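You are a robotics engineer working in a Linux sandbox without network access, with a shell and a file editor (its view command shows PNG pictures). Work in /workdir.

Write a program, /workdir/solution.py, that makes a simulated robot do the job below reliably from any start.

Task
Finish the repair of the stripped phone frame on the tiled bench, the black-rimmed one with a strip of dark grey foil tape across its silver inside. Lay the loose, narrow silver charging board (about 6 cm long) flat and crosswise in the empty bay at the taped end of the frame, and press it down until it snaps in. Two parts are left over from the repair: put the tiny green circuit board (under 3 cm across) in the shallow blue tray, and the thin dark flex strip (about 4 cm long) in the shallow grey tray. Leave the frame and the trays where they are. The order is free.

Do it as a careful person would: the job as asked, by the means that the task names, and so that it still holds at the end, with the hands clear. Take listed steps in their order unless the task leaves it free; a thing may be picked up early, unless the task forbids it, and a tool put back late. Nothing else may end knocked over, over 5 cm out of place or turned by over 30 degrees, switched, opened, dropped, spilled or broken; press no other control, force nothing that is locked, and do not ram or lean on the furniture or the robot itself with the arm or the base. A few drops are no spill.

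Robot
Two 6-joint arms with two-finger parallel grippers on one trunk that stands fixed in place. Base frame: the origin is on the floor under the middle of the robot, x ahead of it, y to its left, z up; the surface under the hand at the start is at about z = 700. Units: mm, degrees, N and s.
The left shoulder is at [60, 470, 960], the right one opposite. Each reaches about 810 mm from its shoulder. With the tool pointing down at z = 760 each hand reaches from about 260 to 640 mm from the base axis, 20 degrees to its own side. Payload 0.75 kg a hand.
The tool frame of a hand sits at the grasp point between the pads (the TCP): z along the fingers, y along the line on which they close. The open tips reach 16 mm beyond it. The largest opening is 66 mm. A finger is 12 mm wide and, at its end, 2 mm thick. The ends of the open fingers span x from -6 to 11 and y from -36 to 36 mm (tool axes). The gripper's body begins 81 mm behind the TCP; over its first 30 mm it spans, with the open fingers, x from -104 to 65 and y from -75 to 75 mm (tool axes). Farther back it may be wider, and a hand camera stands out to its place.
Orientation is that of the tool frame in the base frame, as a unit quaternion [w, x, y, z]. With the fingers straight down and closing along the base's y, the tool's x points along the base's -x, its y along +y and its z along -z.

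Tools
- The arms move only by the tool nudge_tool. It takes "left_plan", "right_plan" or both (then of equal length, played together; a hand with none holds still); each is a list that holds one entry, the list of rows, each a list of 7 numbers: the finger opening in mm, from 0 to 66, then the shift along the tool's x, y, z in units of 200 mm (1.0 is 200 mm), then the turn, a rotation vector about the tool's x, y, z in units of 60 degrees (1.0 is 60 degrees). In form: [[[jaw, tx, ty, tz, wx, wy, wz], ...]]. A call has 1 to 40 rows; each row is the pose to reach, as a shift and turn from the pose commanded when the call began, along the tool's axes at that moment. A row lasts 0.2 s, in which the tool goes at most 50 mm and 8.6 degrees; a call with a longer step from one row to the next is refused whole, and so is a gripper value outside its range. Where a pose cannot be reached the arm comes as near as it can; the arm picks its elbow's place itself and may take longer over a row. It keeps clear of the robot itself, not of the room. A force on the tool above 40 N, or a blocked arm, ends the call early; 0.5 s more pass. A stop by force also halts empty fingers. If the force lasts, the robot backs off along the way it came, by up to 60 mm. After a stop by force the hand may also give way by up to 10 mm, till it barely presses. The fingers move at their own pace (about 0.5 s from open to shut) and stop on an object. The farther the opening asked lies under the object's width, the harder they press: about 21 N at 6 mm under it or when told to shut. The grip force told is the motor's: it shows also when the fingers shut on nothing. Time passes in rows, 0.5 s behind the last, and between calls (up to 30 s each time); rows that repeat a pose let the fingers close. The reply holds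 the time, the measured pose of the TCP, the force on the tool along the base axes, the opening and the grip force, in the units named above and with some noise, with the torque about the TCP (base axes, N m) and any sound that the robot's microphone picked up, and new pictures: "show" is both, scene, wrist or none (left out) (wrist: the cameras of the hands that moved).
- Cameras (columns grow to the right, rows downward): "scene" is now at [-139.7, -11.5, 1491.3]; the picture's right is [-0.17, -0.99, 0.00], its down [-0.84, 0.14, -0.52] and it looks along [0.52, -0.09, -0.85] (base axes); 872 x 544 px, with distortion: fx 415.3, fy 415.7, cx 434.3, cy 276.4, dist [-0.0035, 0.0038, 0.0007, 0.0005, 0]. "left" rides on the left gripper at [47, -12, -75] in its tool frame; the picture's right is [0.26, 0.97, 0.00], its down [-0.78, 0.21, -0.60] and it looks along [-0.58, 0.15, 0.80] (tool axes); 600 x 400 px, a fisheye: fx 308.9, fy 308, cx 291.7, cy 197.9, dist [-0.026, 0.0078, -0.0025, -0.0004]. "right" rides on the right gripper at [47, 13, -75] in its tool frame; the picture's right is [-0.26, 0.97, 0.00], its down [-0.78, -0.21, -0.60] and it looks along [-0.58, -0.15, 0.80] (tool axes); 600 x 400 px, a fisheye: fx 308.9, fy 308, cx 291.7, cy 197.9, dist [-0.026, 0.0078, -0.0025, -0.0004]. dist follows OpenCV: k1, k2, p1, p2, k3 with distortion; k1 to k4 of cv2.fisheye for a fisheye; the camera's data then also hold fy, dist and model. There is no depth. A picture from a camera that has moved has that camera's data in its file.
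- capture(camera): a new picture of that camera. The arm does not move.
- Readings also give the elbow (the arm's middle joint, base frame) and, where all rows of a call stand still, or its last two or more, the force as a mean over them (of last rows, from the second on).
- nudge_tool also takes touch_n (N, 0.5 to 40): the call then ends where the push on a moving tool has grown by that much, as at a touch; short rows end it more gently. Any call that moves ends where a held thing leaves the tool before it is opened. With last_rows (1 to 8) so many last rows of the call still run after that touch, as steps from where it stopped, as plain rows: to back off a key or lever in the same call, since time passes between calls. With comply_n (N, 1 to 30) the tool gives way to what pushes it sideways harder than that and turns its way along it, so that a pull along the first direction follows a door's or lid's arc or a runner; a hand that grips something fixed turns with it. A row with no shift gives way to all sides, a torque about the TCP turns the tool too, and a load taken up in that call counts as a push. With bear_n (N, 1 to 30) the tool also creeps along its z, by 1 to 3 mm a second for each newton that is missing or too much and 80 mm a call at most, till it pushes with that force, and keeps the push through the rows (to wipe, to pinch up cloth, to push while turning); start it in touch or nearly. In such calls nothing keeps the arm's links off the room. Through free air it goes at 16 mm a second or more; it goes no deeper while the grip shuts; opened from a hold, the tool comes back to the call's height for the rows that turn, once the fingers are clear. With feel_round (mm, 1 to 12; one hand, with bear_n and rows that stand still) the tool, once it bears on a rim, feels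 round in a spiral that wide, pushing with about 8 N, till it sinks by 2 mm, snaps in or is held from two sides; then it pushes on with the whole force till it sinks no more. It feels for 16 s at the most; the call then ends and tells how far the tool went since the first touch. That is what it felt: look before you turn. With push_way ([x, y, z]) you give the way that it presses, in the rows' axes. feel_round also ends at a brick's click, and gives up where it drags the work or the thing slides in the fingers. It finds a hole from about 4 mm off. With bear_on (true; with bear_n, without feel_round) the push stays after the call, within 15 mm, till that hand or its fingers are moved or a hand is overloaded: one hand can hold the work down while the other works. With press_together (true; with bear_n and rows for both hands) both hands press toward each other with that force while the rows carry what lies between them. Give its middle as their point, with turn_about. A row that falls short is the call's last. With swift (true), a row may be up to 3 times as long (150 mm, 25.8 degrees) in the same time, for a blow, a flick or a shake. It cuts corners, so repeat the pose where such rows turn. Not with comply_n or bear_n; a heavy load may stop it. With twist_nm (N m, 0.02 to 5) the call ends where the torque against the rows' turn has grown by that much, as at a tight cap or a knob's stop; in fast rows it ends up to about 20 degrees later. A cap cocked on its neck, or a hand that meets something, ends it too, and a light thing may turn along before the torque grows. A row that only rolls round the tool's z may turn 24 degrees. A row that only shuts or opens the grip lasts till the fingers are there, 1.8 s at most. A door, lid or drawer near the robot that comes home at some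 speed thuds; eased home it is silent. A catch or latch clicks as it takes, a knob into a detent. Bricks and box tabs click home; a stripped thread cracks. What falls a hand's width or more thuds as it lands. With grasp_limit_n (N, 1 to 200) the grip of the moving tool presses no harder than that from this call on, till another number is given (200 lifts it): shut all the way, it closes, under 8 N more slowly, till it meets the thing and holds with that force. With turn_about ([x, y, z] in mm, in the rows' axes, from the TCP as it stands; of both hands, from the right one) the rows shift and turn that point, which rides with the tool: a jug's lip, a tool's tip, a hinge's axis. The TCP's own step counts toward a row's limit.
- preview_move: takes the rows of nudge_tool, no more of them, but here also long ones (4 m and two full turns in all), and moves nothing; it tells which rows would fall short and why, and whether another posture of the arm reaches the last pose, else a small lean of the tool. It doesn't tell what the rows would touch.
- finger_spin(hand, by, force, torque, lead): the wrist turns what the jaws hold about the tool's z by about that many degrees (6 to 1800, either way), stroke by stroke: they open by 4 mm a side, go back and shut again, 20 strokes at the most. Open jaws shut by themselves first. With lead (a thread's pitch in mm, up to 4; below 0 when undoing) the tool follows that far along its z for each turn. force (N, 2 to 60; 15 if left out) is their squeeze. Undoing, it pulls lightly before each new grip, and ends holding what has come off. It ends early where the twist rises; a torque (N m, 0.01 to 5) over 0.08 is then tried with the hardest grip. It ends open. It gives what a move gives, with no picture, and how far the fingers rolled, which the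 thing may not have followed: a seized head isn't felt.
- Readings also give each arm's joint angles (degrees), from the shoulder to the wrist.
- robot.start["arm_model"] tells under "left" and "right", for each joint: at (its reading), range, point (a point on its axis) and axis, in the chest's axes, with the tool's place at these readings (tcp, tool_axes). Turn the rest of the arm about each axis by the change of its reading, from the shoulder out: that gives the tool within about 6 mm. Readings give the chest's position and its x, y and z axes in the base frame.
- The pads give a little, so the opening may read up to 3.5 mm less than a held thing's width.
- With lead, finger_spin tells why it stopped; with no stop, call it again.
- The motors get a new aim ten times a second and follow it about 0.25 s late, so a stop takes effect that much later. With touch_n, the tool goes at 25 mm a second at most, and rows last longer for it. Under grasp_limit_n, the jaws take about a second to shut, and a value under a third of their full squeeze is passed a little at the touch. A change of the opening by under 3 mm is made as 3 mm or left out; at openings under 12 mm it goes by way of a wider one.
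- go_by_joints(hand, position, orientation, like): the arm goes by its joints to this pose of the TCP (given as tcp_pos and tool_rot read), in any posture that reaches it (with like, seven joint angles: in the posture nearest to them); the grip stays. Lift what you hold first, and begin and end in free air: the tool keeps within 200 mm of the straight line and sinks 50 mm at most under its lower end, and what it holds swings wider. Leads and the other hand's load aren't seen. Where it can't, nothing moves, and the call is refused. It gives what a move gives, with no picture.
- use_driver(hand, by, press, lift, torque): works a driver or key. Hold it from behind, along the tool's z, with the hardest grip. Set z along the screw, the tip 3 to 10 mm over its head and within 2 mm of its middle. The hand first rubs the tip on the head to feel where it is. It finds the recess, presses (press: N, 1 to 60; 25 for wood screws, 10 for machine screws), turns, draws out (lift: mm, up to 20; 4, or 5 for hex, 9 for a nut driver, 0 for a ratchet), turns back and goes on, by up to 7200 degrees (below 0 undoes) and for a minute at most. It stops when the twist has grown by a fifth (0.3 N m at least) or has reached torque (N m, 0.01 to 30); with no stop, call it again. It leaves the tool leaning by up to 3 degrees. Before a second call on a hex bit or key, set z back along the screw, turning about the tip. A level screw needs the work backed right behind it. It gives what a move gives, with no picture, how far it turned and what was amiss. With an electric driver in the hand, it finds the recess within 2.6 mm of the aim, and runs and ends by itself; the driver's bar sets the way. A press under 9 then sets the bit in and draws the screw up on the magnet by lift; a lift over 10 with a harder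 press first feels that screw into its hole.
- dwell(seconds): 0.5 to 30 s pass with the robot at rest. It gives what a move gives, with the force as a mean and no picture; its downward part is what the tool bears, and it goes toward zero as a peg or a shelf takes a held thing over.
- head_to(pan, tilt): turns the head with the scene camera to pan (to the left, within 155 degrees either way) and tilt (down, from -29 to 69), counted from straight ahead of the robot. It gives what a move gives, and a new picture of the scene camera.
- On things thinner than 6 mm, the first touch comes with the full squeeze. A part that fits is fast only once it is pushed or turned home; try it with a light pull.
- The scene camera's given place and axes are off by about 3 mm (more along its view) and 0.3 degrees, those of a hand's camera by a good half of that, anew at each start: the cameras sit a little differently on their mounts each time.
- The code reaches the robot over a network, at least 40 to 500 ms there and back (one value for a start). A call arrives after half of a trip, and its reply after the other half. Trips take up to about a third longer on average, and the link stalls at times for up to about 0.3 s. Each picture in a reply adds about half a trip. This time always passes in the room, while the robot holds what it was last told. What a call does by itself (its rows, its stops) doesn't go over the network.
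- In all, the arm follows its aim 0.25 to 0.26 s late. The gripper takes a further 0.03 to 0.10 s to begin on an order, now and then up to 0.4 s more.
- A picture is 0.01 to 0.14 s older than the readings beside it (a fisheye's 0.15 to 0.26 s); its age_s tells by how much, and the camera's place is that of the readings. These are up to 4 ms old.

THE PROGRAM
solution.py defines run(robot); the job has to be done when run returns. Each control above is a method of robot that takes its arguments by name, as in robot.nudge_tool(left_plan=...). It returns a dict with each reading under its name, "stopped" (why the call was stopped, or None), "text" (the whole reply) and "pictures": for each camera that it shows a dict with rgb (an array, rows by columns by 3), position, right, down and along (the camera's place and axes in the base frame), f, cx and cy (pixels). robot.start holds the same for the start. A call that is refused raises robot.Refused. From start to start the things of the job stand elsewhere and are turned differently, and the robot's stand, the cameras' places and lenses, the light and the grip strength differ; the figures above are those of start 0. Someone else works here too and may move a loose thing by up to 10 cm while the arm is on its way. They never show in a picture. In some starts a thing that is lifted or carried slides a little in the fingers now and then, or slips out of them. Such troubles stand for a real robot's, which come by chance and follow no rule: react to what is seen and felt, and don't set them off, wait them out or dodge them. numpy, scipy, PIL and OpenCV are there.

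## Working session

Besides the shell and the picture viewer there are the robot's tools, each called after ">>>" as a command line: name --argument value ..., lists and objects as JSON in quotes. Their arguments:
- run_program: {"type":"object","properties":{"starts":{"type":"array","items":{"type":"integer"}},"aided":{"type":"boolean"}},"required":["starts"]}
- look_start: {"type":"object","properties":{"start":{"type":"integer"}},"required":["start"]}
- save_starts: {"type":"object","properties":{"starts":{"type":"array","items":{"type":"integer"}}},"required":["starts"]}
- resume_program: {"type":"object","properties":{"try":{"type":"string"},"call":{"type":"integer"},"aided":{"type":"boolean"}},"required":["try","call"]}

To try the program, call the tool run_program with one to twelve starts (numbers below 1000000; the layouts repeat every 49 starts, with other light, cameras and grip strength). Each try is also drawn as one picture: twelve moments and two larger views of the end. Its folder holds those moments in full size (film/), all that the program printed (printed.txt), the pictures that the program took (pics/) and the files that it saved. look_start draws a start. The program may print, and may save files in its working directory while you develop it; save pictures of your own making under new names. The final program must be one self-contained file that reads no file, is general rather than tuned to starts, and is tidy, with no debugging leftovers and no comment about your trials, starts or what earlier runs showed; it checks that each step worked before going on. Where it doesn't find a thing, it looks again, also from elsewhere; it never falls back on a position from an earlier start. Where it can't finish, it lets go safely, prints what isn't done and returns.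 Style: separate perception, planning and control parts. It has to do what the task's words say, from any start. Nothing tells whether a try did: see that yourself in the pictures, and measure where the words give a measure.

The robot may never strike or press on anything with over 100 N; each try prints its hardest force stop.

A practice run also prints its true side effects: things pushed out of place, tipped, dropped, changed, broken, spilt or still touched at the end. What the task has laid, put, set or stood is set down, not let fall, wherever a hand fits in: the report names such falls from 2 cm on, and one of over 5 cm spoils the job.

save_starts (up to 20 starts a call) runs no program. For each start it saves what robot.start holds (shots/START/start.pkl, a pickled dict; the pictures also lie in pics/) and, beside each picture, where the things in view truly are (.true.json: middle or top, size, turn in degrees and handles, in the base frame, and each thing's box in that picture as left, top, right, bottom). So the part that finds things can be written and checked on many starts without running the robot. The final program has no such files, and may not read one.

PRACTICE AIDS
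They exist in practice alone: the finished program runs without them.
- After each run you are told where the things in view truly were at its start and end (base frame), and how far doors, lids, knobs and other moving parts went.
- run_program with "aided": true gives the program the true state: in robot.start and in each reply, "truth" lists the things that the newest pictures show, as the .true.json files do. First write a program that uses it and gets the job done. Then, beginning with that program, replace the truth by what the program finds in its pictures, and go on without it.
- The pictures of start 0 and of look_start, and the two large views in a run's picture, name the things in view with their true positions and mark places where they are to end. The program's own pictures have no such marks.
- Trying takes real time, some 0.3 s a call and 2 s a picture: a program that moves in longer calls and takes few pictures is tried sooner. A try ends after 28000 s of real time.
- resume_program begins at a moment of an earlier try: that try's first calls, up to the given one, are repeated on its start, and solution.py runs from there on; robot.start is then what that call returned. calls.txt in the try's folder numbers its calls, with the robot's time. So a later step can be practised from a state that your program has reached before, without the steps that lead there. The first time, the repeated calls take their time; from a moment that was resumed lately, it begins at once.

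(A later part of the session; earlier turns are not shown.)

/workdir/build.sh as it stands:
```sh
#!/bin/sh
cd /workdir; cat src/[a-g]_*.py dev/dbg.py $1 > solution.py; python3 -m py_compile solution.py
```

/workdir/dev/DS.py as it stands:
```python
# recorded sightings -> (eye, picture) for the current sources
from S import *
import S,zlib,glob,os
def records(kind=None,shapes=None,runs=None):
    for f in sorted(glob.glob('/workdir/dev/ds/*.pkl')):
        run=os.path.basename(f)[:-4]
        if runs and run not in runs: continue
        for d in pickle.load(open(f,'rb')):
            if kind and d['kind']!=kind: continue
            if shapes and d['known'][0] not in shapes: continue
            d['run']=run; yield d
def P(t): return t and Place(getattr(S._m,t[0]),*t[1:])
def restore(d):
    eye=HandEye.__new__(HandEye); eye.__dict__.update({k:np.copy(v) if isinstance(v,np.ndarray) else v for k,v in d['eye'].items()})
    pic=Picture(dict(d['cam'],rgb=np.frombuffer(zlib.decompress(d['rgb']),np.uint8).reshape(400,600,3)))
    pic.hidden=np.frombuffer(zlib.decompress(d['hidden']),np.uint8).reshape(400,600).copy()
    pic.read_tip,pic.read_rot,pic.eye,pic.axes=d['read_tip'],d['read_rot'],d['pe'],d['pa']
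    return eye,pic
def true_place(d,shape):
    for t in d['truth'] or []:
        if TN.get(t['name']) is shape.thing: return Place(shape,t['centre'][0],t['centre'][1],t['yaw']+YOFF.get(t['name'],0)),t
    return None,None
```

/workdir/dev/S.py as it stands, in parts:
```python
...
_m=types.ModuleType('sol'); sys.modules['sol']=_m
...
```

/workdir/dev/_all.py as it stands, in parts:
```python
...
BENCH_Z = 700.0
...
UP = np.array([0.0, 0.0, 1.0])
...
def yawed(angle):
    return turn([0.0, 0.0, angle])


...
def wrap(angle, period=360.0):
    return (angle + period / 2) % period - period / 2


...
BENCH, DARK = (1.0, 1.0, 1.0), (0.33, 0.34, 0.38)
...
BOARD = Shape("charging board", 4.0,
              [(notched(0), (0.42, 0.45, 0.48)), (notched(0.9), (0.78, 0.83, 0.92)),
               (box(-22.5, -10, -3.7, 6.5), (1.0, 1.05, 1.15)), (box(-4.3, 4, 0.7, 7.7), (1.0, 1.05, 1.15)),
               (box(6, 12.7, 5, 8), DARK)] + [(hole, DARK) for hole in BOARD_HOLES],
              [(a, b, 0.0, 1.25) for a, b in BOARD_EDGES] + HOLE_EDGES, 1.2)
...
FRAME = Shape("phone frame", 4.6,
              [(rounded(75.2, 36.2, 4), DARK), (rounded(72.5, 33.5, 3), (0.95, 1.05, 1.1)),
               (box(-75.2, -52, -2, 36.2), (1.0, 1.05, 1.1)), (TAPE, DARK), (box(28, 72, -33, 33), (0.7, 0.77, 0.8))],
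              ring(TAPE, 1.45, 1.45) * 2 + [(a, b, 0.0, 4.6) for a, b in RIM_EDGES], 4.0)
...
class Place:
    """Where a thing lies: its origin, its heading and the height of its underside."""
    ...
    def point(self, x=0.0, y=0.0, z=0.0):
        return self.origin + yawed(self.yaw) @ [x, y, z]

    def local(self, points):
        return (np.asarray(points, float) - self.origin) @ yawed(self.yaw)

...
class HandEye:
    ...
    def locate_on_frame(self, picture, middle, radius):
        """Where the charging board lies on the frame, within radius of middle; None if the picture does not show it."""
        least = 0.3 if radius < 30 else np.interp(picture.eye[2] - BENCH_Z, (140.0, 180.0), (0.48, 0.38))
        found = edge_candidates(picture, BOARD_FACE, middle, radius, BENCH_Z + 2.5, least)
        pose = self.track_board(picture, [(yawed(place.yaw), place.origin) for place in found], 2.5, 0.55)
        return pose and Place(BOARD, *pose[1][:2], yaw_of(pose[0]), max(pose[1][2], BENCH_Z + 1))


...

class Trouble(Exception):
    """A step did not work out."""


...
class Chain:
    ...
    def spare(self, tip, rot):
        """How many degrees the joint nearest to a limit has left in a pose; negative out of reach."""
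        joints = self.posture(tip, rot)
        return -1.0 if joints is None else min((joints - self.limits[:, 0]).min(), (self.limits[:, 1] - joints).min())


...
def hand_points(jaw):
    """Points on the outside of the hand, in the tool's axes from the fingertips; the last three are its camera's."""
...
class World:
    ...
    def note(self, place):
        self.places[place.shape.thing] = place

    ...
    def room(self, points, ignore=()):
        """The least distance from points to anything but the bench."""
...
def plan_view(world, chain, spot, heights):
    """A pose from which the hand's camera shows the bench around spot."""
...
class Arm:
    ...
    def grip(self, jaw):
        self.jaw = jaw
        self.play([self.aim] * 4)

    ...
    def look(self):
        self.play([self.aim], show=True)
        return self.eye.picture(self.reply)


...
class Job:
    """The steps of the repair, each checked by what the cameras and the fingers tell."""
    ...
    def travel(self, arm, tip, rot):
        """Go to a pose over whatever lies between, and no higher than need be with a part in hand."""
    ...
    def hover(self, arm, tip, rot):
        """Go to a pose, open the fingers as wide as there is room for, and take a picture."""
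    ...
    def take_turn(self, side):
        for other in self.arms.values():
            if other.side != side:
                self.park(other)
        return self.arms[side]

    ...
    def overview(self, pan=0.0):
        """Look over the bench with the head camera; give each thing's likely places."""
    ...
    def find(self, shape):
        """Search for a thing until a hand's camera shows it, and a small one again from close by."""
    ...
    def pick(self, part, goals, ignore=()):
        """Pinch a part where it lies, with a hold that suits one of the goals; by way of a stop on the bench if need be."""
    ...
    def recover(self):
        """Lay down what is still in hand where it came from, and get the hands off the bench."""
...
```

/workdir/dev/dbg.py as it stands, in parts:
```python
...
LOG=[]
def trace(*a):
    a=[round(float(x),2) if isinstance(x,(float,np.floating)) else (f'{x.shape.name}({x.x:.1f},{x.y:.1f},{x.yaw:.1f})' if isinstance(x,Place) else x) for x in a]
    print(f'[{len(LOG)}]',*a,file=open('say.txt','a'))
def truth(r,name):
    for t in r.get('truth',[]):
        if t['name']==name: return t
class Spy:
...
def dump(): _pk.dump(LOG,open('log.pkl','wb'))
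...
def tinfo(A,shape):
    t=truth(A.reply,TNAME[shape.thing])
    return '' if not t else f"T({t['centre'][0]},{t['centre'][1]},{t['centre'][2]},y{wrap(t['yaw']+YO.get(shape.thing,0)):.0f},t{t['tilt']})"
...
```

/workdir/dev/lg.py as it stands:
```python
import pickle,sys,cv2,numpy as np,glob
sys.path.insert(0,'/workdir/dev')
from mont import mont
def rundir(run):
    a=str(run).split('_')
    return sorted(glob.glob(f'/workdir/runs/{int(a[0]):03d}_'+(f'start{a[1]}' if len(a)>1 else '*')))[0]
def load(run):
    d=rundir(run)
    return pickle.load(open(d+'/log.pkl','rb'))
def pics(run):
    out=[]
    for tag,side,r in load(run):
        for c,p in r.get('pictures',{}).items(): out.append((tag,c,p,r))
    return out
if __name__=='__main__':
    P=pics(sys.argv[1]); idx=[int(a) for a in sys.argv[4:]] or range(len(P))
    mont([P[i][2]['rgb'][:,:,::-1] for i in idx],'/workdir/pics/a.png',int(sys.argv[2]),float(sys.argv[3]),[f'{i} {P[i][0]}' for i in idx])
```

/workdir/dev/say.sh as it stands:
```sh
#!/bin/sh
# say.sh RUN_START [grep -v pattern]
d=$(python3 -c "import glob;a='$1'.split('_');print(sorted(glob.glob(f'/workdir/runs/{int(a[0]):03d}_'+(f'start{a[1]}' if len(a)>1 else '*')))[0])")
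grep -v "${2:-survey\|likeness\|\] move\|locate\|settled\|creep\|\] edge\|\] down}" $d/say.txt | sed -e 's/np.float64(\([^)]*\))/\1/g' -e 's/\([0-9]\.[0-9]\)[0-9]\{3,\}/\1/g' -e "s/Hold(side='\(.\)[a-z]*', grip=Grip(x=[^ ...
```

View /tmp/a.png

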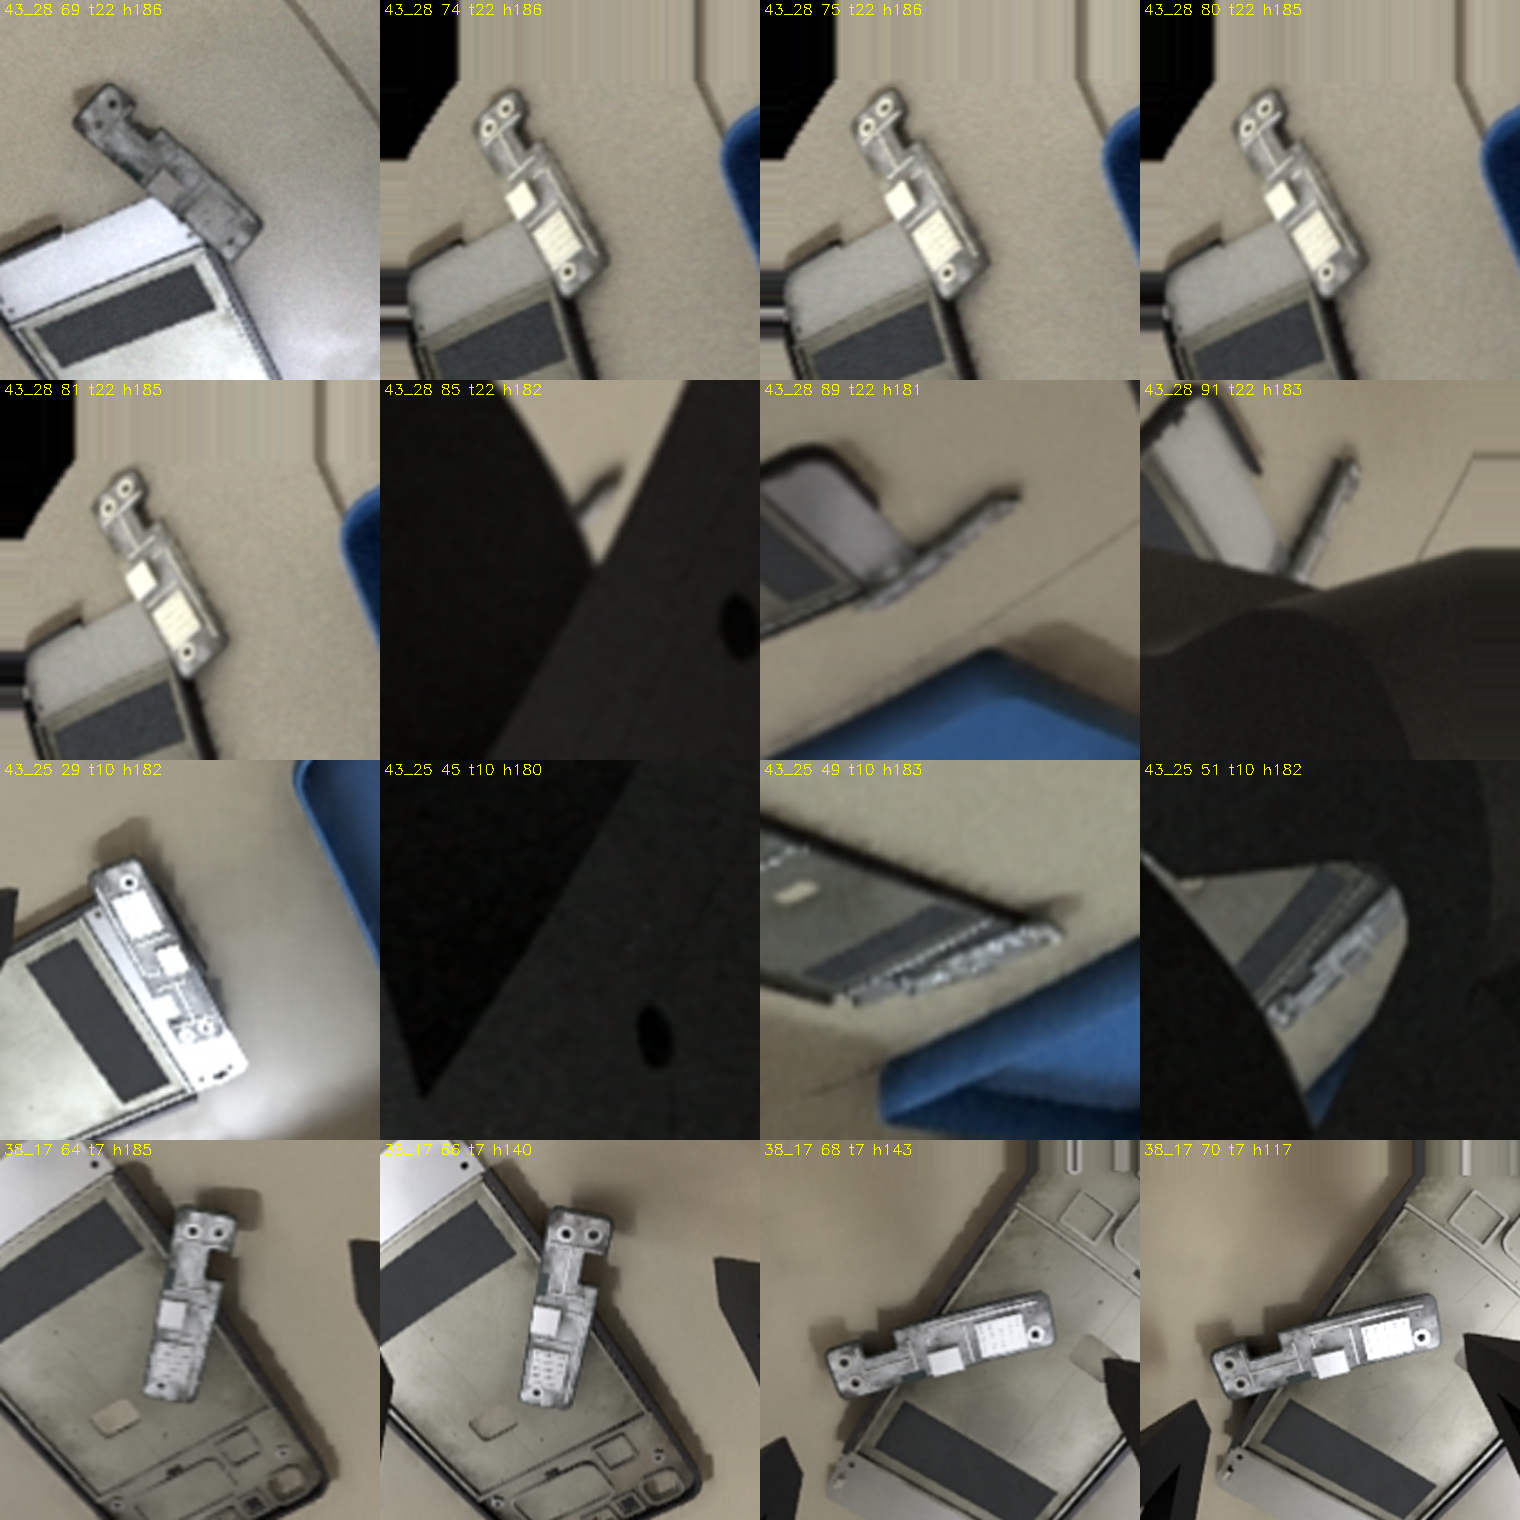

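```bash
cd /workdir/dev; cat mkds.py | head -60; cat > e25.py <<'E'
import zlib
REC=[]
def record(arm,picture,known,kind):
    p=arm.reply['pictures'][arm.side]
    REC.append(dict(kind=kind,call=len(LOG),known=('BOARD',known.x,known.y,known.yaw,known.z),eye={k:np.copy(v) if isinstance(v,np.ndarray) else v for k,v in arm.eye.__dict__.items()},
        cam={k:v for k,v in p.items() if k!='rgb'},rgb=zlib.compress(picture.rgb.tobytes()),hidden=zlib.compress(picture.hidden.tobytes()),
        read_tip=picture.read_tip,read_rot=picture.read_rot,pe=picture.eye,pa=picture.axes,truth=arm.reply.get('truth')))
def true_board(job,arm):
    t=truth(arm.reply,'charging board'); f=truth(arm.reply,'stripped phone frame'); fr=job.world.places[FRAME]
    fy=f['yaw']+(180 if abs(wrap(f['yaw']-fr.yaw))>90 else 0)
    d=(np.array(t['centre'])-f['centre'])@yawed(fy)
    return Place(BOARD,*fr.point(d[0],d[1])[:2],t['yaw']+90-fy+fr.yaw,t['centre'][2]-2.0),t
def run(robot):
    robot=Spy(robot)
    try:
        job=Job(robot); job.overview()
        if BOARD not in job.world.places: job.find(BOARD)
        rng=np.random.default_rng(int(job.world.places[FRAME].x))
        see=job.see
        def see2(arm,shape,radius,picture=None,ground=BENCH):
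            t=truth(arm.reply,'charging board')
            if shape is BOARD and t and t['foot_top_z'][1]>704.5:
                picture=picture or arm.look()
                with suppress(Lost): see(arm,FRAME,25,picture)
                place,t=true_board(job,arm); record(arm,picture,place,'near'); job.world.note(place); trace('TRUE',place,place.z,t['tilt']); return place
            return see(arm,shape,radius,picture,ground)
        job.see=see2
        for k in range(7):
          try:
            job.recover()
            fr=job.world.places[FRAME]; src=job.world.places[BOARD]
            x=rng.uniform(-85,-10); y=rng.choice([-1,1])*rng.uniform(24,46)
            if rng.random()<0.35: x,y=rng.uniform(-88,-66),rng.uniform(-40,40)
            yaw0=fr.yaw+rng.choice([0,90,90,180,-90])+rng.uniform(-25,25)
            goals=[(abs(d)/30,Place(BOARD,*fr.point(x,y)[:2],yaw0+d,BENCH_Z+5)) for d in range(-180,180,15)]
            goal=job.pick(BOARD,goals,(FRAME,))
            hold=job.carried[0]; arm=job.arms[hold.side]; tip,rot=hold.pose(goal)
            trace('HELD',tinfo(arm,BOARD))
            job.travel(arm,tip+18*UP,rot)
            arm.grip(30.0); job.carried=None
            for j,hs in enumerate((None,(45,90),(90,170),0)):
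                place,t=true_board(job,arm)
                if hs is None: pose=(arm.tip,arm.rot)
                elif hs==0:
                    pose=plan_view(job.world,arm.chain,place.origin,(45,90)); yw=yawed(rng.choice([-60,60]))
                    pose=(place.origin+yw@(pose[0]-place.origin),yw@pose[1])
                    if arm.chain.spare(*pose)<6 or job.world.room(pose[0]+hand_points(66.)@pose[1].T)<5: continue
                else: pose=plan_view(job.world,arm.chain,place.origin,hs)
                picture=job.hover(arm,*pose)
                with suppress(Lost): see(arm,FRAME,25,picture)
                place,t=true_board(job,arm); record(arm,picture,place,'view')
            trace('DROPPED',k,place,t['foot_top_z'],t['tilt'])
            job.world.note(place)
          except Exception as e:
            trace('TROUBLE',repr(e) if isinstance(e,Trouble) else __import__("traceback").format_exc())
            with suppress(Exception):
                job.recover()
                arm=job.take_turn('left'); 
                t=truth(arm.reply,'charging board')
                picture=job.hover(arm,*plan_view(job.world,arm.chain,np.array(t['centre']) if t else job.world.places[BOARD].origin,(45,90,170)))
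                job.world.note(true_board(job,arm)[0])
    finally:
        dump(); _pk.dump(REC,open('rec.pkl','wb'))
E
cd ..; ./build.sh dev/e25.py
```

```text
# replay runs with their own solution.py and record the inputs of each locate / locate_on_frame / follow
import sys,types,pickle,os,numpy as np,zlib
from lg import load,rundir
class End(BaseException): pass
class Fake:
    class Refused(Exception): pass
    def __init__(s,run): s.L=load(run); s.start=s.L[0][2]; s.i=0
    def __getattr__(s,n):
        def g(**kw):
            s.i+=1
            if s.i>=len(s.L) or s.L[s.i][0]!=n: raise End(s.i,n)
            return s.L[s.i][2]
        return g
for run in sys.argv[1:]:
    if os.path.exists(f'ds/{run}.pkl'): continue
    m=types.ModuleType('sol'); sys.modules['sol']=m
    exec(open(rundir(run)+'/solution.py').read(),m.__dict__)
    for n in ('trace','tr','tinfo','terr'): setattr(m,n,lambda *a:'')
    m.dump=lambda:None; m.Spy=lambda r:r
    R=Fake(run); out=[]
    names={getattr(m,k):k for k in dir(m) if isinstance(getattr(m,k),m.Shape)}
    pl=lambda p: p and (names[p.shape],p.x,p.y,p.yaw,p.z)
    def state(eye,pic):
        return dict(call=R.i,eye={k:np.copy(v) if isinstance(v,np.ndarray) else v for k,v in eye.__dict__.items()},hidden=zlib.compress(pic.hidden.tobytes()),read_tip=pic.read_tip,read_rot=pic.read_rot,pe=pic.eye,pa=pic.axes,
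            rgb=zlib.compress(pic.rgb.tobytes(),1),cam={k:v for k,v in R.L[R.i][2]['pictures'].get(eye.side,{}).items() if k!='rgb'},truth=R.L[R.i][2].get('truth'))
    loc=m.HandEye.locate
    def l2(self,picture,known,radius,free,ground=m.BENCH):
        d=state(self,picture); p=loc(self,picture,known,radius,free,ground)
        out.append(dict(d,kind='locate',known=pl(known),radius=radius,ground=ground,got=pl(p))); return p
    m.HandEye.locate=l2
    lof=m.HandEye.locate_on_frame
    def l3(self,picture,middle,radius):
        d=state(self,picture); p=lof(self,picture,middle,radius)
        out.append(dict(d,kind='on_frame',middle=middle,radius=radius,got=pl(p))); return p
    m.HandEye.locate_on_frame=l3
    try: m.run(R); e='done'
    except End as x: e=x
    print(run,len(out),R.i,len(R.L),e,flush=True)
    pickle.dump(out,open(f'ds/{run}.pkl','wb'))
```

>>> run_program --starts '[28,25,17,12,3,9]' --aided true

```text
start 28: the program ran to its end; ended at 576 s after 195 calls; force stops 0; side effects: none; picture: runs/044_start28/film.png
truly, at the start (base frame, mm): stripped phone frame middle [447.0, -27.0, 703.0], turned -15.0 degrees; small circuit board middle [295.0, 151.0, 701.0], turned -134.0 degrees; board tray top [477.0, 180.0, 702.0], turned 86.0 degrees; black flex strip middle [446.0, -137.0, 701.0], turned 161.0 degrees; scrap tray top [479.0, -278.0, 702.0], turned 1.0 degrees; charging board middle [370.0, 80.0, 702.0], turned -90.0 degrees; blue board tray middle [477.0, 180.0, 712.0], turned 86.0 degrees; foil tape tail middle [415.0, 2.0, 702.0], turned to 0.2 degrees (shut 0.0, open 100.0); foil tape tail middle [411.0, -14.0, 702.0], turned to -0.2 degrees (shut 0.0, open 100.0); grey scrap tray middle [479.0, -278.0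, 712.0], turned 1.0 degrees; foil tape strip middle [406.0, -33.0, 702.0], turned -15.0 degrees; empty red can middle [566.0, 404.0, 768.0], turned -132.0 degrees; white backlight panel middle [667.0, 276.0, 713.0], turned -128.0 degrees; small ivory phone shell middle [679.0, 251.0, 709.0], turned -95.0 degrees; black phone back cover middle [709.0, 217.0, 702.0], turned -52.0 degrees; half-peeled display middle [692.0, 304.0, 712.0], turned -122.0 degrees
truly, at the end (base frame, mm): stripped phone frame middle [446.0, -29.0, 703.0], turned -14.0 degrees; small circuit board middle [295.0, 151.0, 701.0], turned -134.0 degrees; board tray top [477.0, 180.0, 702.0], turned 86.0 degrees; black flex strip middle [446.0, -137.0, 701.0], turned 161.0 degrees; scrap tray top [479.0, -278.0, 702.0], turned 1.0 degrees; charging board middle [381.0, 21.0, 703.0], turned -16.0 degrees; foil tape tail middle [414.0, 0.0, 702.0], turned to 0.2 degrees (shut 0.0, open 100.0); foil tape tail middle [410.0, -16.0, 702.0], turned to -0.2 degrees (shut 0.0, open 100.0); near board catch middle [378.0, -45.0, 703.0], slid to -0.0 (shut 0.0, open 1.0); foil tape strip middle [405.0, -35.0, 702.0], turned -14.0 degrees; blue board tray middle [477.0, 180.0, 712.0], turned 86.0 degrees; grey scrap tray middle [479.0, -278.0, 712.0], turned 1.0 degrees; small ivory phone shell middle [679.0, 251.0, 709.0], turned -95.0 degrees; white backlight panel middle [667.0, 276.0, 713.0], turned -128.0 degrees; black phone back cover middle [709.0, 217.0, 702.0], turned -52.0 degrees; empty red can middle [566.0, 404.0, 768.0], turned -132.0 degrees
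truly, parts that move: foil tape tail turns from 0 (shut) to 100 (open) degrees: 0.2 at the start, 0.2 to 0.2 on the way, 0.2 at the end; foil tape tail turns from 0 (shut) to 100 (open) degrees: -0.2 at the start, -0.2 to -0.2 on the way, -0.2 at the end; far board catch slides from 0 (shut) to 1 (open) mm: -0 at the start, -0 to 0.1 on the way, -0 at the end; near board catch slides from 0 (shut) to 1 (open) mm: -0 at the start, -0 to -0 on the way, -0 at the end; foil tape tail turns from 0 (shut) to 100 (open) degrees: 0.2 at the start, 0.2 to 0.2 on the way, 0.2 at the end; foil tape tail turns from 0 (shut) to 100 (open) degrees: -0.2 at the start, -0.2 to -0.2 on the way, -0.2 at the end; foil tape tail turns from 0 (shut) to 100 (open) degrees: -0.2 at the start, -0.2 to -0.2 on the way, -0.2 at the end; foil tape tail turns from 0 (shut) to 100 (open) degrees: 0.2 at the start, 0.2 to 0.2 on the way, 0.2 at the end

start 25: the program ran to its end; ended at 563 s after 223 calls; force stops 0; side effects: none; picture: runs/044_start25/film.png
truly, at the start (base frame, mm): stripped phone frame middle [483.0, 56.0, 703.0], turned -91.0 degrees; small circuit board middle [254.0, 255.0, 701.0], turned -22.0 degrees; board tray top [500.0, 270.0, 702.0], turned -90.0 degrees; black flex strip middle [288.0, -127.0, 701.0], turned 55.0 degrees; scrap tray top [492.0, -220.0, 702.0], turned -69.0 degrees; blue board tray middle [500.0, 270.0, 712.0], turned -90.0 degrees; charging board middle [370.0, 180.0, 702.0], turned -90.0 degrees; grey scrap tray middle [492.0, -220.0, 712.0], turned -69.0 degrees; foil tape strip middle [468.0, 94.0, 702.0], turned -91.0 degrees; empty red can middle [566.0, 504.0, 768.0], turned -132.0 degrees; foil tape tail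 middle [488.0, 94.0, 702.0], turned to -0.2 degrees (shut 0.0, open 100.0); foil tape tail middle [504.0, 94.0, 702.0], turned to 0.2 degrees (shut 0.0, open 100.0); white backlight panel middle [667.0, 376.0, 713.0], turned -128.0 degrees; small ivory phone shell middle [679.0, 351.0, 709.0], turned -95.0 degrees; half-peeled display middle [692.0, 404.0, 712.0], turned -122.0 degrees; white tablet back cover middle [681.0, 422.0, 707.0], turned -89.0 degrees
truly, at the end (base frame, mm): stripped phone frame middle [484.0, 56.0, 703.0], turned -91.0 degrees; small circuit board middle [254.0, 255.0, 701.0], turned -22.0 degrees; board tray top [500.0, 270.0, 702.0], turned -90.0 degrees; black flex strip middle [288.0, -127.0, 701.0], turned 55.0 degrees; scrap tray top [492.0, -220.0, 702.0], turned -69.0 degrees; charging board middle [500.0, 138.0, 705.0], turned -145.0 degrees; near board catch middle [453.0, 119.0, 703.0], slid to -0.0 (shut 0.0, open 1.0); foil tape tail middle [489.0, 94.0, 702.0], turned to -0.2 degrees (shut 0.0, open 100.0); foil tape strip middle [469.0, 95.0, 702.0], turned -91.0 degrees; foil tape tail middle [505.0, 94.0, 702.0], turned to 0.2 degrees (shut 0.0, open 100.0); blue board tray middle [500.0, 270.0, 712.0], turned -90.0 degrees; black phone back cover middle [709.0, 317.0, 702.0], turned -52.0 degrees; small ivory phone shell middle [679.0, 351.0, 709.0], turned -95.0 degrees; white backlight panel middle [667.0, 376.0, 713.0], turned -128.0 degrees; half-peeled display middle [692.0, 404.0, 712.0], turned -122.0 degrees; white tablet back cover middle [681.0, 422.0, 707.0], turned -89.0 degrees
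truly, parts that move: foil tape tail turns from 0 (shut) to 100 (open) degrees: -0.2 at the start, -0.2 to -0.2 on the way, -0.2 at the end; foil tape tail turns from 0 (shut) to 100 (open) degrees: 0.2 at the start, 0.2 to 0.2 on the way, 0.2 at the end; near board catch slides from 0 (shut) to 1 (open) mm: -0 at the start, -0 to -0 on the way, -0 at the end; far board catch slides from 0 (shut) to 1 (open) mm: -0 at the start, -0 to -0 on the way, -0 at the end; foil tape tail turns from 0 (shut) to 100 (open) degrees: 0.2 at the start, 0.2 to 0.2 on the way, 0.2 at the end; foil tape tail turns from 0 (shut) to 100 (open) degrees: 0.2 at the start, 0.2 to 0.2 on the way, 0.2 at the end; foil tape tail turns from 0 (shut) to 100 (open) degrees: -0.2 at the start, -0.2 to -0.2 on the way, -0.2 at the end; foil tape tail turns from 0 (shut) to 100 (open) degrees: -0.2 at the start, -0.2 to -0.2 on the way, -0.2 at the end

start 17: the program ran to its end; ended at 472 s after 175 calls; force stops 0; side effects: charging board tipped; picture: runs/044_start17/film.png
truly, at the start (base frame, mm): stripped phone frame middle [381.0, -132.0, 703.0], turned 69.0 degrees; small circuit board middle [302.0, 67.0, 701.0], turned 31.0 degrees; board tray top [499.0, 102.0, 702.0], turned -86.0 degrees; black flex strip middle [272.0, -223.0, 701.0], turned -119.0 degrees; scrap tray top [451.0, -376.0, 702.0], turned -166.0 degrees; grey scrap tray middle [451.0, -376.0, 712.0], turned -166.0 degrees; charging board middle [370.0, 30.0, 702.0], turned -90.0 degrees; blue board tray middle [499.0, 102.0, 712.0], turned -86.0 degrees; near board catch middle [388.0, -202.0, 703.0], slid to -0.0 (shut 0.0, open 1.0); foil tape strip middle [382.0, -173.0, 702.0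], turned 69.0 degrees; foil tape tail middle [363.0, -166.0, 702.0], turned to -0.2 degrees (shut 0.0, open 100.0); far board catch middle [329.0, -179.0, 703.0], slid to -0.0 (shut 0.0, open 1.0); foil tape tail middle [349.0, -160.0, 702.0], turned to 0.2 degrees (shut 0.0, open 100.0); narrow charger lead tip middle [593.0, -543.0, 703.0], turned 179.0 degrees; empty red can middle [566.0, 354.0, 768.0], turned -132.0 degrees; wide charger lead tip middle [659.0, -518.0, 703.0], turned 135.0 degrees
truly, at the end (base frame, mm): stripped phone frame middle [386.0, -127.0, 703.0], turned 68.0 degrees; small circuit board middle [302.0, 67.0, 701.0], turned 31.0 degrees; board tray top [499.0, 102.0, 702.0], turned -86.0 degrees; black flex strip middle [280.0, -316.0, 701.0], turned -119.0 degrees; scrap tray top [451.0, -376.0, 702.0], turned -166.0 degrees; foil tape tail middle [353.0, -154.0, 702.0], turned to 0.2 degrees (shut 0.0, open 100.0); charging board middle [324.0, -185.0, 703.0], turned 146.0 degrees; foil tape tail middle [368.0, -160.0, 702.0], turned to -0.2 degrees (shut 0.0, open 100.0); foil tape strip middle [386.0, -168.0, 702.0], turned 68.0 degrees; blue board tray middle [499.0, 102.0, 712.0], turned -86.0 degrees; grey scrap tray middle [451.0, -376.0, 712.0], turned -166.0 degrees; gold phone back cover middle [809.0, -318.0, 961.0], turned -147.0 degrees
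truly, parts that move: near board catch slides from 0 (shut) to 1 (open) mm: -0 at the start, -0 to -0 on the way, -0 at the end; foil tape tail turns from 0 (shut) to 100 (open) degrees: -0.2 at the start, -0.2 to -0.2 on the way, -0.2 at the end; far board catch slides from 0 (shut) to 1 (open) mm: -0 at the start, -0 to -0 on the way, -0 at the end; foil tape tail turns from 0 (shut) to 100 (open) degrees: 0.2 at the start, 0.2 to 0.2 on the way, 0.2 at the end; foil tape tail turns from 0 (shut) to 100 (open) degrees: 0.2 at the start, 0.2 to 0.2 on the way, 0.2 at the end; foil tape tail turns from 0 (shut) to 100 (open) degrees: -0.2 at the start, -0.2 to -0.2 on the way, -0.2 at the end; foil tape tail turns from 0 (shut) to 100 (open) degrees: 0.2 at the start, 0.2 to 0.2 on the way, 0.2 at the end; foil tape tail turns from 0 (shut) to 100 (open) degrees: -0.2 at the start, -0.2 to -0.2 on the way, -0.2 at the end

start 12: the program ran to its end; ended at 591 s after 227 calls; force stops 0; side effects: none; picture: runs/044_start12/film.png
truly, at the start (base frame, mm): stripped phone frame middle [497.0, -127.0, 703.0], turned -43.0 degrees; small circuit board middle [372.0, 161.0, 701.0], turned 61.0 degrees; board tray top [550.0, 120.0, 702.0], turned -90.0 degrees; black flex strip middle [317.0, -293.0, 701.0], turned -85.0 degrees; scrap tray top [484.0, -334.0, 702.0], turned -78.0 degrees; grey scrap tray middle [484.0, -334.0, 712.0], turned -78.0 degrees; foil tape strip middle [458.0, -113.0, 702.0], turned -43.0 degrees; foil tape tail middle [472.0, -98.0, 702.0], turned to -0.2 degrees (shut 0.0, open 100.0); foil tape tail middle [483.0, -87.0, 702.0], turned to 0.2 degrees (shut 0.0, open 100.0); charging board middle [420.0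, 30.0, 702.0], turned -90.0 degrees; blue board tray middle [550.0, 120.0, 712.0], turned -90.0 degrees; narrow charger lead tip middle [643.0, -543.0, 703.0], turned 179.0 degrees; gold phone back cover middle [859.0, -318.0, 961.0], turned -147.0 degrees; dark phone frame middle [871.0, -342.0, 955.0], turned -152.0 degrees; wide charger lead tip middle [709.0, -518.0, 703.0], turned 135.0 degrees; empty red can middle [616.0, 354.0, 768.0], turned -132.0 degrees
truly, at the end (base frame, mm): stripped phone frame middle [499.0, -128.0, 703.0], turned -42.0 degrees; small circuit board middle [372.0, 161.0, 701.0], turned 61.0 degrees; board tray top [550.0, 120.0, 702.0], turned -90.0 degrees; black flex strip middle [317.0, -293.0, 701.0], turned -85.0 degrees; scrap tray top [484.0, -334.0, 702.0], turned -78.0 degrees; far board catch middle [475.0, -62.0, 703.0], slid to -0.0 (shut 0.0, open 1.0); charging board middle [458.0, -53.0, 703.0], turned -85.0 degrees; foil tape tail middle [485.0, -88.0, 702.0], turned to 0.2 degrees (shut 0.0, open 100.0); foil tape tail middle [474.0, -99.0, 702.0], turned to -0.2 degrees (shut 0.0, open 100.0); foil tape strip middle [460.0, -114.0, 702.0], turned -42.0 degrees; near board catch middle [432.0, -109.0, 703.0], slid to -0.0 (shut 0.0, open 1.0); blue board tray middle [550.0, 120.0, 712.0], turned -90.0 degrees; grey scrap tray middle [484.0, -334.0, 712.0], turned -78.0 degrees; small ivory phone shell middle [729.0, 201.0, 709.0], turned -95.0 degrees; black phone back cover middle [759.0, 167.0, 702.0], turned -52.0 degrees; empty red can middle [616.0, 354.0, 768.0], turned -132.0 degrees
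truly, parts that move: foil tape tail turns from 0 (shut) to 100 (open) degrees: -0.2 at the start, -0.2 to -0.2 on the way, -0.2 at the end; foil tape tail turns from 0 (shut) to 100 (open) degrees: 0.2 at the start, 0.2 to 0.2 on the way, 0.2 at the end; far board catch slides from 0 (shut) to 1 (open) mm: -0 at the start, -0 to -0 on the way, -0 at the end; near board catch slides from 0 (shut) to 1 (open) mm: -0 at the start, -0 to -0 on the way, -0 at the end; foil tape tail turns from 0 (shut) to 100 (open) degrees: 0.2 at the start, 0.2 to 0.2 on the way, 0.2 at the end; foil tape tail turns from 0 (shut) to 100 (open) degrees: -0.2 at the start, -0.2 to -0.2 on the way, -0.2 at the end; foil tape tail turns from 0 (shut) to 100 (open) degrees: 0.2 at the start, 0.2 to 0.2 on the way, 0.2 at the end; foil tape tail turns from 0 (shut) to 100 (open) degrees: -0.2 at the start, -0.2 to -0.2 on the way, -0.2 at the end

start 3: the program ran to its end; ended at 646 s after 203 calls; force stops 0; side effects: none; picture: runs/044_start3/film.png
truly, at the start (base frame, mm): stripped phone frame middle [425.0, 24.0, 703.0], turned -17.0 degrees; small circuit board middle [371.0, 284.0, 701.0], turned -152.0 degrees; board tray top [500.0, 270.0, 702.0], turned -90.0 degrees; black flex strip middle [280.0, -149.0, 701.0], turned 126.0 degrees; scrap tray top [412.0, -234.0, 702.0], turned 3.0 degrees; charging board middle [370.0, 180.0, 702.0], turned -90.0 degrees; blue board tray middle [500.0, 270.0, 712.0], turned -90.0 degrees; foil tape tail middle [394.0, 54.0, 702.0], turned to 0.2 degrees (shut 0.0, open 100.0); foil tape tail middle [390.0, 39.0, 702.0], turned to -0.2 degrees (shut 0.0, open 100.0); near board catch middle [356.0, 12.0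, 703.0], slid to -0.0 (shut 0.0, open 1.0); foil tape strip middle [384.0, 20.0, 702.0], turned -17.0 degrees; empty red can middle [566.0, 504.0, 768.0], turned -132.0 degrees; grey scrap tray middle [412.0, -234.0, 712.0], turned 3.0 degrees; white backlight panel middle [667.0, 376.0, 713.0], turned -128.0 degrees; small ivory phone shell middle [679.0, 351.0, 709.0], turned -95.0 degrees; black phone back cover middle [709.0, 317.0, 702.0], turned -52.0 degrees
truly, at the end (base frame, mm): stripped phone frame middle [426.0, 20.0, 703.0], turned -18.0 degrees; small circuit board middle [371.0, 284.0, 701.0], turned -152.0 degrees; board tray top [500.0, 270.0, 702.0], turned -90.0 degrees; black flex strip middle [280.0, -149.0, 701.0], turned 126.0 degrees; scrap tray top [412.0, -234.0, 702.0], turned 3.0 degrees; charging board middle [367.0, 15.0, 707.0], turned -123.0 degrees; foil tape strip middle [385.0, 17.0, 702.0], turned -18.0 degrees; foil tape tail middle [391.0, 36.0, 702.0], turned to -0.2 degrees (shut 0.0, open 100.0); foil tape tail middle [396.0, 51.0, 702.0], turned to 0.2 degrees (shut 0.0, open 100.0); far board catch middle [376.0, 70.0, 703.0], slid to -0.0 (shut 0.0, open 1.0); grey scrap tray middle [412.0, -234.0, 712.0], turned 3.0 degrees; blue board tray middle [500.0, 270.0, 712.0], turned -90.0 degrees; narrow charger lead tip middle [593.0, -393.0, 703.0], turned 179.0 degrees; black phone back cover middle [709.0, 317.0, 702.0], turned -52.0 degrees; small ivory phone shell middle [679.0, 351.0, 709.0], turned -95.0 degrees; gold phone back cover middle [809.0, -168.0, 961.0], turned -147.0 degrees
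truly, parts that move: foil tape tail turns from 0 (shut) to 100 (open) degrees: 0.2 at the start, 0.2 to 0.2 on the way, 0.2 at the end; foil tape tail turns from 0 (shut) to 100 (open) degrees: -0.2 at the start, -0.2 to -0.2 on the way, -0.2 at the end; near board catch slides from 0 (shut) to 1 (open) mm: -0 at the start, -0 to -0 on the way, -0 at the end; far board catch slides from 0 (shut) to 1 (open) mm: -0 at the start, -0 to -0 on the way, -0 at the end; foil tape tail turns from 0 (shut) to 100 (open) degrees: -0.2 at the start, -0.2 to -0.2 on the way, -0.2 at the end; foil tape tail turns from 0 (shut) to 100 (open) degrees: 0.2 at the start, 0.2 to 0.2 on the way, 0.2 at the end; foil tape tail turns from 0 (shut) to 100 (open) degrees: -0.2 at the start, -0.2 to -0.2 on the way, -0.2 at the end; foil tape tail turns from 0 (shut) to 100 (open) degrees: -0.2 at the start, -0.2 to -0.2 on the way, -0.2 at the end

start 9: the program ran to its end; ended at 536 s after 185 calls; force stops 0; side effects: none; picture: runs/044_start9/film.png
truly, at the start (base frame, mm): stripped phone frame middle [414.0, -119.0, 703.0], turned -32.0 degrees; small circuit board middle [335.0, 137.0, 701.0], turned -81.0 degrees; board tray top [480.0, 112.0, 702.0], turned 97.0 degrees; black flex strip middle [295.0, -322.0, 701.0], turned -153.0 degrees; scrap tray top [438.0, -385.0, 702.0], turned 14.0 degrees; blue board tray middle [480.0, 112.0, 712.0], turned 97.0 degrees; charging board middle [370.0, 30.0, 702.0], turned -90.0 degrees; grey scrap tray middle [438.0, -385.0, 712.0], turned 14.0 degrees; foil tape tail middle [392.0, -82.0, 702.0], turned to 0.2 degrees (shut 0.0, open 100.0); foil tape tail middle [384.0, -96.0, 702.0], turned to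 -0.2 degrees (shut 0.0, open 100.0); foil tape strip middle [373.0, -113.0, 702.0], turned -32.0 degrees; empty red can middle [566.0, 354.0, 768.0], turned -132.0 degrees; white backlight panel middle [667.0, 226.0, 713.0], turned -128.0 degrees; small ivory phone shell middle [679.0, 201.0, 709.0], turned -95.0 degrees; black phone back cover middle [709.0, 167.0, 702.0], turned -52.0 degrees; half-peeled display middle [692.0, 254.0, 712.0], turned -122.0 degrees
truly, at the end (base frame, mm): stripped phone frame middle [413.0, -120.0, 703.0], turned -32.0 degrees; small circuit board middle [335.0, 137.0, 701.0], turned -81.0 degrees; board tray top [480.0, 112.0, 702.0], turned 97.0 degrees; black flex strip middle [295.0, -322.0, 701.0], turned -153.0 degrees; scrap tray top [438.0, -385.0, 702.0], turned 14.0 degrees; charging board middle [379.0, -47.0, 703.0], turned 112.0 degrees; foil tape tail middle [391.0, -83.0, 702.0], turned to 0.2 degrees (shut 0.0, open 100.0); foil tape tail middle [383.0, -96.0, 702.0], turned to -0.2 degrees (shut 0.0, open 100.0); foil tape strip middle [372.0, -113.0, 702.0], turned -32.0 degrees; near board catch middle [343.0, -113.0, 703.0], slid to -0.0 (shut 0.0, open 1.0); blue board tray middle [480.0, 112.0, 712.0], turned 97.0 degrees; grey scrap tray middle [438.0, -385.0, 712.0], turned 14.0 degrees; empty red can middle [566.0, 354.0, 768.0], turned -132.0 degrees; small ivory phone shell middle [679.0, 201.0, 709.0], turned -95.0 degrees; black phone back cover middle [709.0, 167.0, 702.0], turned -52.0 degrees; white backlight panel middle [667.0, 226.0, 713.0], turned -128.0 degrees
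truly, parts that move: foil tape tail turns from 0 (shut) to 100 (open) degrees: 0.2 at the start, 0.2 to 0.2 on the way, 0.2 at the end; foil tape tail turns from 0 (shut) to 100 (open) degrees: -0.2 at the start, -0.2 to -0.2 on the way, -0.2 at the end; far board catch slides from 0 (shut) to 1 (open) mm: -0 at the start, -0 to -0 on the way, -0 at the end; near board catch slides from 0 (shut) to 1 (open) mm: -0 at the start, -0 to -0 on the way, -0 at the end; foil tape tail turns from 0 (shut) to 100 (open) degrees: -0.2 at the start, -0.2 to -0.2 on the way, -0.2 at the end; foil tape tail turns from 0 (shut) to 100 (open) degrees: -0.2 at the start, -0.2 to -0.2 on the way, -0.2 at the end; foil tape tail turns from 0 (shut) to 100 (open) degrees: 0.2 at the start, 0.2 to 0.2 on the way, 0.2 at the end; foil tape tail turns from 0 (shut) to 100 (open) degrees: 0.2 at the start, 0.2 to 0.2 on the way, 0.2 at the end
```

```bash
cd /workdir/dev; for s in 28 25 17 12 3 9; do echo == $s; dev=1; ./say.sh 44_$s | grep "DROPPED\|HELD\|TROUBLE" | sed -e 's/charging board//' -e 's/Trouble(//' | cut -c1-90 | awk '{printf "%s; ", $0} /DROPPED/{print ""}'; echo; done
```

```text
== 28
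[25] HELD T(371.0,79.0,713.0,y0,t1); [36] DROPPED 0 (389.7,29.1,406.7) [700.0, 710.0] 22; 
[54] HELD T(390.0,26.0,717.0,y47,t21); [65] DROPPED 1 (378.6,3.6,335.4) [700.0, 709.0] 4; 
[78] HELD T(382.0,2.0,716.0,y-23,t6); [91] DROPPED 2 (383.7,15.6,450.0) [702.0, 705.0] 0; 
[104] HELD T(385.0,13.0,717.0,y91,t14); [115] DROPPED 3 (364.8,-40.9,355.8) [700.0, 714.0] 9; 
[137] HELD T(367.0,-44.0,719.0,y-3,t1); [147] DROPPED 4 (383.1,22.5,442.5) [700.0, 707.0] 5; 
[161] HELD T(382.0,21.0,715.0,y84,t7); [164] TROUBLE 'the left arm was stopped: stopped in row 25 (left hand): the held thing lef; [187] HELD T(375.0,19.0,716.0,y-149,t3); [196] DROPPED 6 (379.9,22.1,433.5) [700.0, 706.0] 8; 

== 25
[26] HELD T(369.0,180.0,714.0,y0,t1); [37] DROPPED 0 (440.3,78.0,467.2) [700.0, 713.0] 17; 
[60] TROUBLE 'the fingers do not hold the '); [85] HELD T(441.0,87.0,716.0,y103,t16); [95] DROPPED 2 (510.4,118.0,454.1) [700.0, 712.0] 10; 
[115] HELD T(508.0,123.0,716.0,y91,t10); [126] DROPPED 3 (458.1,97.3,440.8) [705.0, 709.0] 0; 
[141] TROUBLE 'the left arm was stopped: stopped in row 4 (left hand): the held thing left; [173] HELD T(461.0,102.0,719.0,y76,t0); [177] TROUBLE 'the left arm was stopped: stopped in row 8 (left hand): the held thing left; [214] HELD T(499.0,113.0,718.0,y-105,t1); [224] DROPPED 6 (501.5,133.3,307.2) [700.0, 710.0] 6; 

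== 17
[20] HELD T(369.0,31.0,713.0,y0,t0); [23] TROUBLE 'the right arm was stopped: stopped in row 5 (right hand): the held thing lef; [48] HELD T(364.0,21.0,713.0,y0,t0); [59] DROPPED 1 (345.7,-195.8,171.2) [702.0, 709.0] 15; 
[72] HELD T(344.0,-189.0,717.0,y172,t15); [81] DROPPED 2 (382.3,-223.1,175.1) [700.0, 710.0] 24; 
[94] HELD T(381.0,-218.0,716.0,y175,t23); [104] DROPPED 3 (401.7,-171.0,147.0) [705.0, 710.0] 0; 
[118] HELD T(401.0,-167.0,720.0,y147,t0); [128] DROPPED 4 (320.0,-195.6,234.6) [698.0, 708.0] 174; 
[142] TROUBLE 'the fingers do not hold the '); [168] TROUBLE 'the fingers do not hold the '); 
== 12
[33] HELD T(420.0,29.0,714.0,y0,t0); [45] DROPPED 0 (494.8,-72.9,269.7) [700.0, 714.0] 11; 
[64] HELD T(496.0,-74.0,718.0,y-89,t1); [73] DROPPED 1 (458.4,-61.4,609.7) [700.0, 707.0] 5; 
[104] HELD T(458.0,-66.0,715.0,y-110,t0); [114] DROPPED 2 (434.8,-71.1,593.6) [700.0, 710.0] 16; 
[128] TROUBLE 'the fingers do not hold the '); [157] HELD T(433.0,-71.0,712.0,y-129,t0); [167] DROPPED 4 (482.2,-54.1,338.2) [700.0, 710.0] 22; 
[192] TROUBLE 'the right arm was stopped: stopped in row 1 (right hand): the held thing le; [219] HELD T(480.0,-53.0,715.0,y-22,t6); [228] DROPPED 6 (458.6,-50.7,364.9) [700.0, 706.0] 8; 

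== 3
[20] HELD T(371.0,180.0,713.0,y-1,t0); [30] DROPPED 0 (391.6,57.1,344.0) [702.0, 709.0] 4; 
[46] HELD T(389.0,59.0,717.0,y-14,t3); [57] DROPPED 1 (399.6,75.8,414.9) [700.0, 713.0] 8; 
[76] HELD T(397.0,76.0,719.0,y56,t10); [88] DROPPED 2 (385.5,-16.2,346.5) [700.0, 704.0] 0; 
[104] HELD T(385.0,-14.0,714.0,y-10,t0); [114] DROPPED 3 (391.3,4.3,348.1) [703.0, 710.0] 8; 
[136] TROUBLE 'the fingers do not hold the '); [166] HELD T(388.0,4.0,717.0,y-13,t10); [177] DROPPED 5 (355.8,7.5,465.9) [700.0, 716.0] 12; 
[194] HELD T(353.0,11.0,719.0,y108,t5); [204] DROPPED 6 (369.4,14.2,325.7) [705.0, 709.0] 0; 

== 9
[29] HELD T(371.0,28.0,712.0,y1,t0); [39] DROPPED 0 (384.6,-144.1,424.6) [700.0, 714.0] 9; 
[57] HELD T(385.0,-147.0,719.0,y64,t0); [67] DROPPED 1 (343.3,-81.6,532.8) [705.0, 709.0] 0; 
[81] HELD T(345.0,-85.0,719.0,y171,t0); [91] DROPPED 2 (419.8,-82.2,437.7) [702.0, 713.0] 7; 
[104] HELD T(420.0,-86.0,719.0,y77,t1); [113] DROPPED 3 (348.3,-63.8,408.6) [700.0, 706.0] 5; 
[126] HELD T(349.0,-68.0,714.0,y48,t6); [136] DROPPED 4 (359.0,-78.8,425.8) [702.0, 709.0] 4; 
[154] HELD T(360.0,-82.0,717.0,y65,t4); [164] DROPPED 5 (351.9,-125.1,601.2) [700.0, 713.0] 9; 
[177] HELD T(351.0,-128.0,718.0,y-120,t2); [186] DROPPED 6 (378.6,-42.5,562.3) [700.0, 706.0] 3; 
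```

```bash
cd /workdir/dev; mkdir -p ds2; for s in 28 25 17 12 3 9; do cp ../runs/044_start$s/rec.pkl ds2/44_$s.pkl; done; nproc; cat > t25.py <<'E'
# dropped board: locate_on_frame on recorded views
from DS import *
import time,multiprocessing as mp
cv2.setNumThreads(1)
last=[]
S._m.trace=lambda *a: last.append(a)
def recs():
    for f in sorted(glob.glob('ds2/*.pkl')):
        for d in pickle.load(open(f,'rb')):
            d['run']=os.path.basename(f)[:-4]
            t=true_place(d,BOARD)[1]
            if t and t['tilt']<90 and t['foot_top_z'][1]>704.5: yield d
def one(d):
    eye,pic=restore(d); T=P(d['known']); t=true_place(d,BOARD)[1]; last.clear()
    rng=np.random.default_rng(d['call']); rad=40 if d['kind']=='view' else 12
    mid=T.origin+np.r_[rng.uniform(-1,1,2)*rad*0.4,0]
    t0=time.process_time(); q=eye.locate_on_frame(pic,mid,rad); dt=time.process_time()-t0
    like=[a[1][0][0] for a in last if a[0]=='edge likeness'][0]; tk=[a[1] for a in last if a[0]=='track'][-1]
    e=q and np.r_[T.local(q.point(0,4,1.3))-[0,4,1.3],wrap(q.yaw-T.yaw)]
    res='lost' if q is None else 'ok' if np.hypot(*e[:2])<3.5 and abs(e[3])<8 else 'WRONG'
    return d['run'],d['call'],d['kind'],round(pic.eye[2]-700),t['tilt'],res,like,tk and np.round(tk[1:],2),None if q is None else e.round(1),round(dt,1)
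if __name__=='__main__':
    with mp.Pool(os.cpu_count()) as p: R=p.map(one,list(recs()),1)
    import collections
    for kind,lo,hi in (('view',0,130),('view',130,160),('view',160,400),('near',0,400)):
        print(kind,lo,hi,collections.Counter(r[5] for r in R if r[2]==kind and lo<=r[3]<hi))
    E=np.array([r[8] for r in R if r[5]=='ok']); print('err mean',E.mean(0),'sd',E.std(0),'time',np.mean([r[9] for r in R]))
    if len(sys.argv)>1:
        for r in R:
            if r[5]!='ok': print(*r[:9])
    pickle.dump(R,open('/tmp/t25.pkl','wb'))
E
time timeout 550 python3 t25.py
```

```text
2
view 0 130 Counter({'ok': 20, 'lost': 9, 'WRONG': 1})
view 130 160 Counter({'ok': 36, 'lost': 21, 'WRONG': 3})
view 160 400 Counter({'ok': 24, 'lost': 4, 'WRONG': 2})
near 0 400 Counter({'ok': 109, 'WRONG': 6, 'lost': 6})
err mean [ 0.14 -0.22 -0.33  0.19] sd [0.74 0.68 0.98 0.96] time 0.8448132780082989
real	1m46.363s
user	3m27.616s
sys	0m1.781s
```

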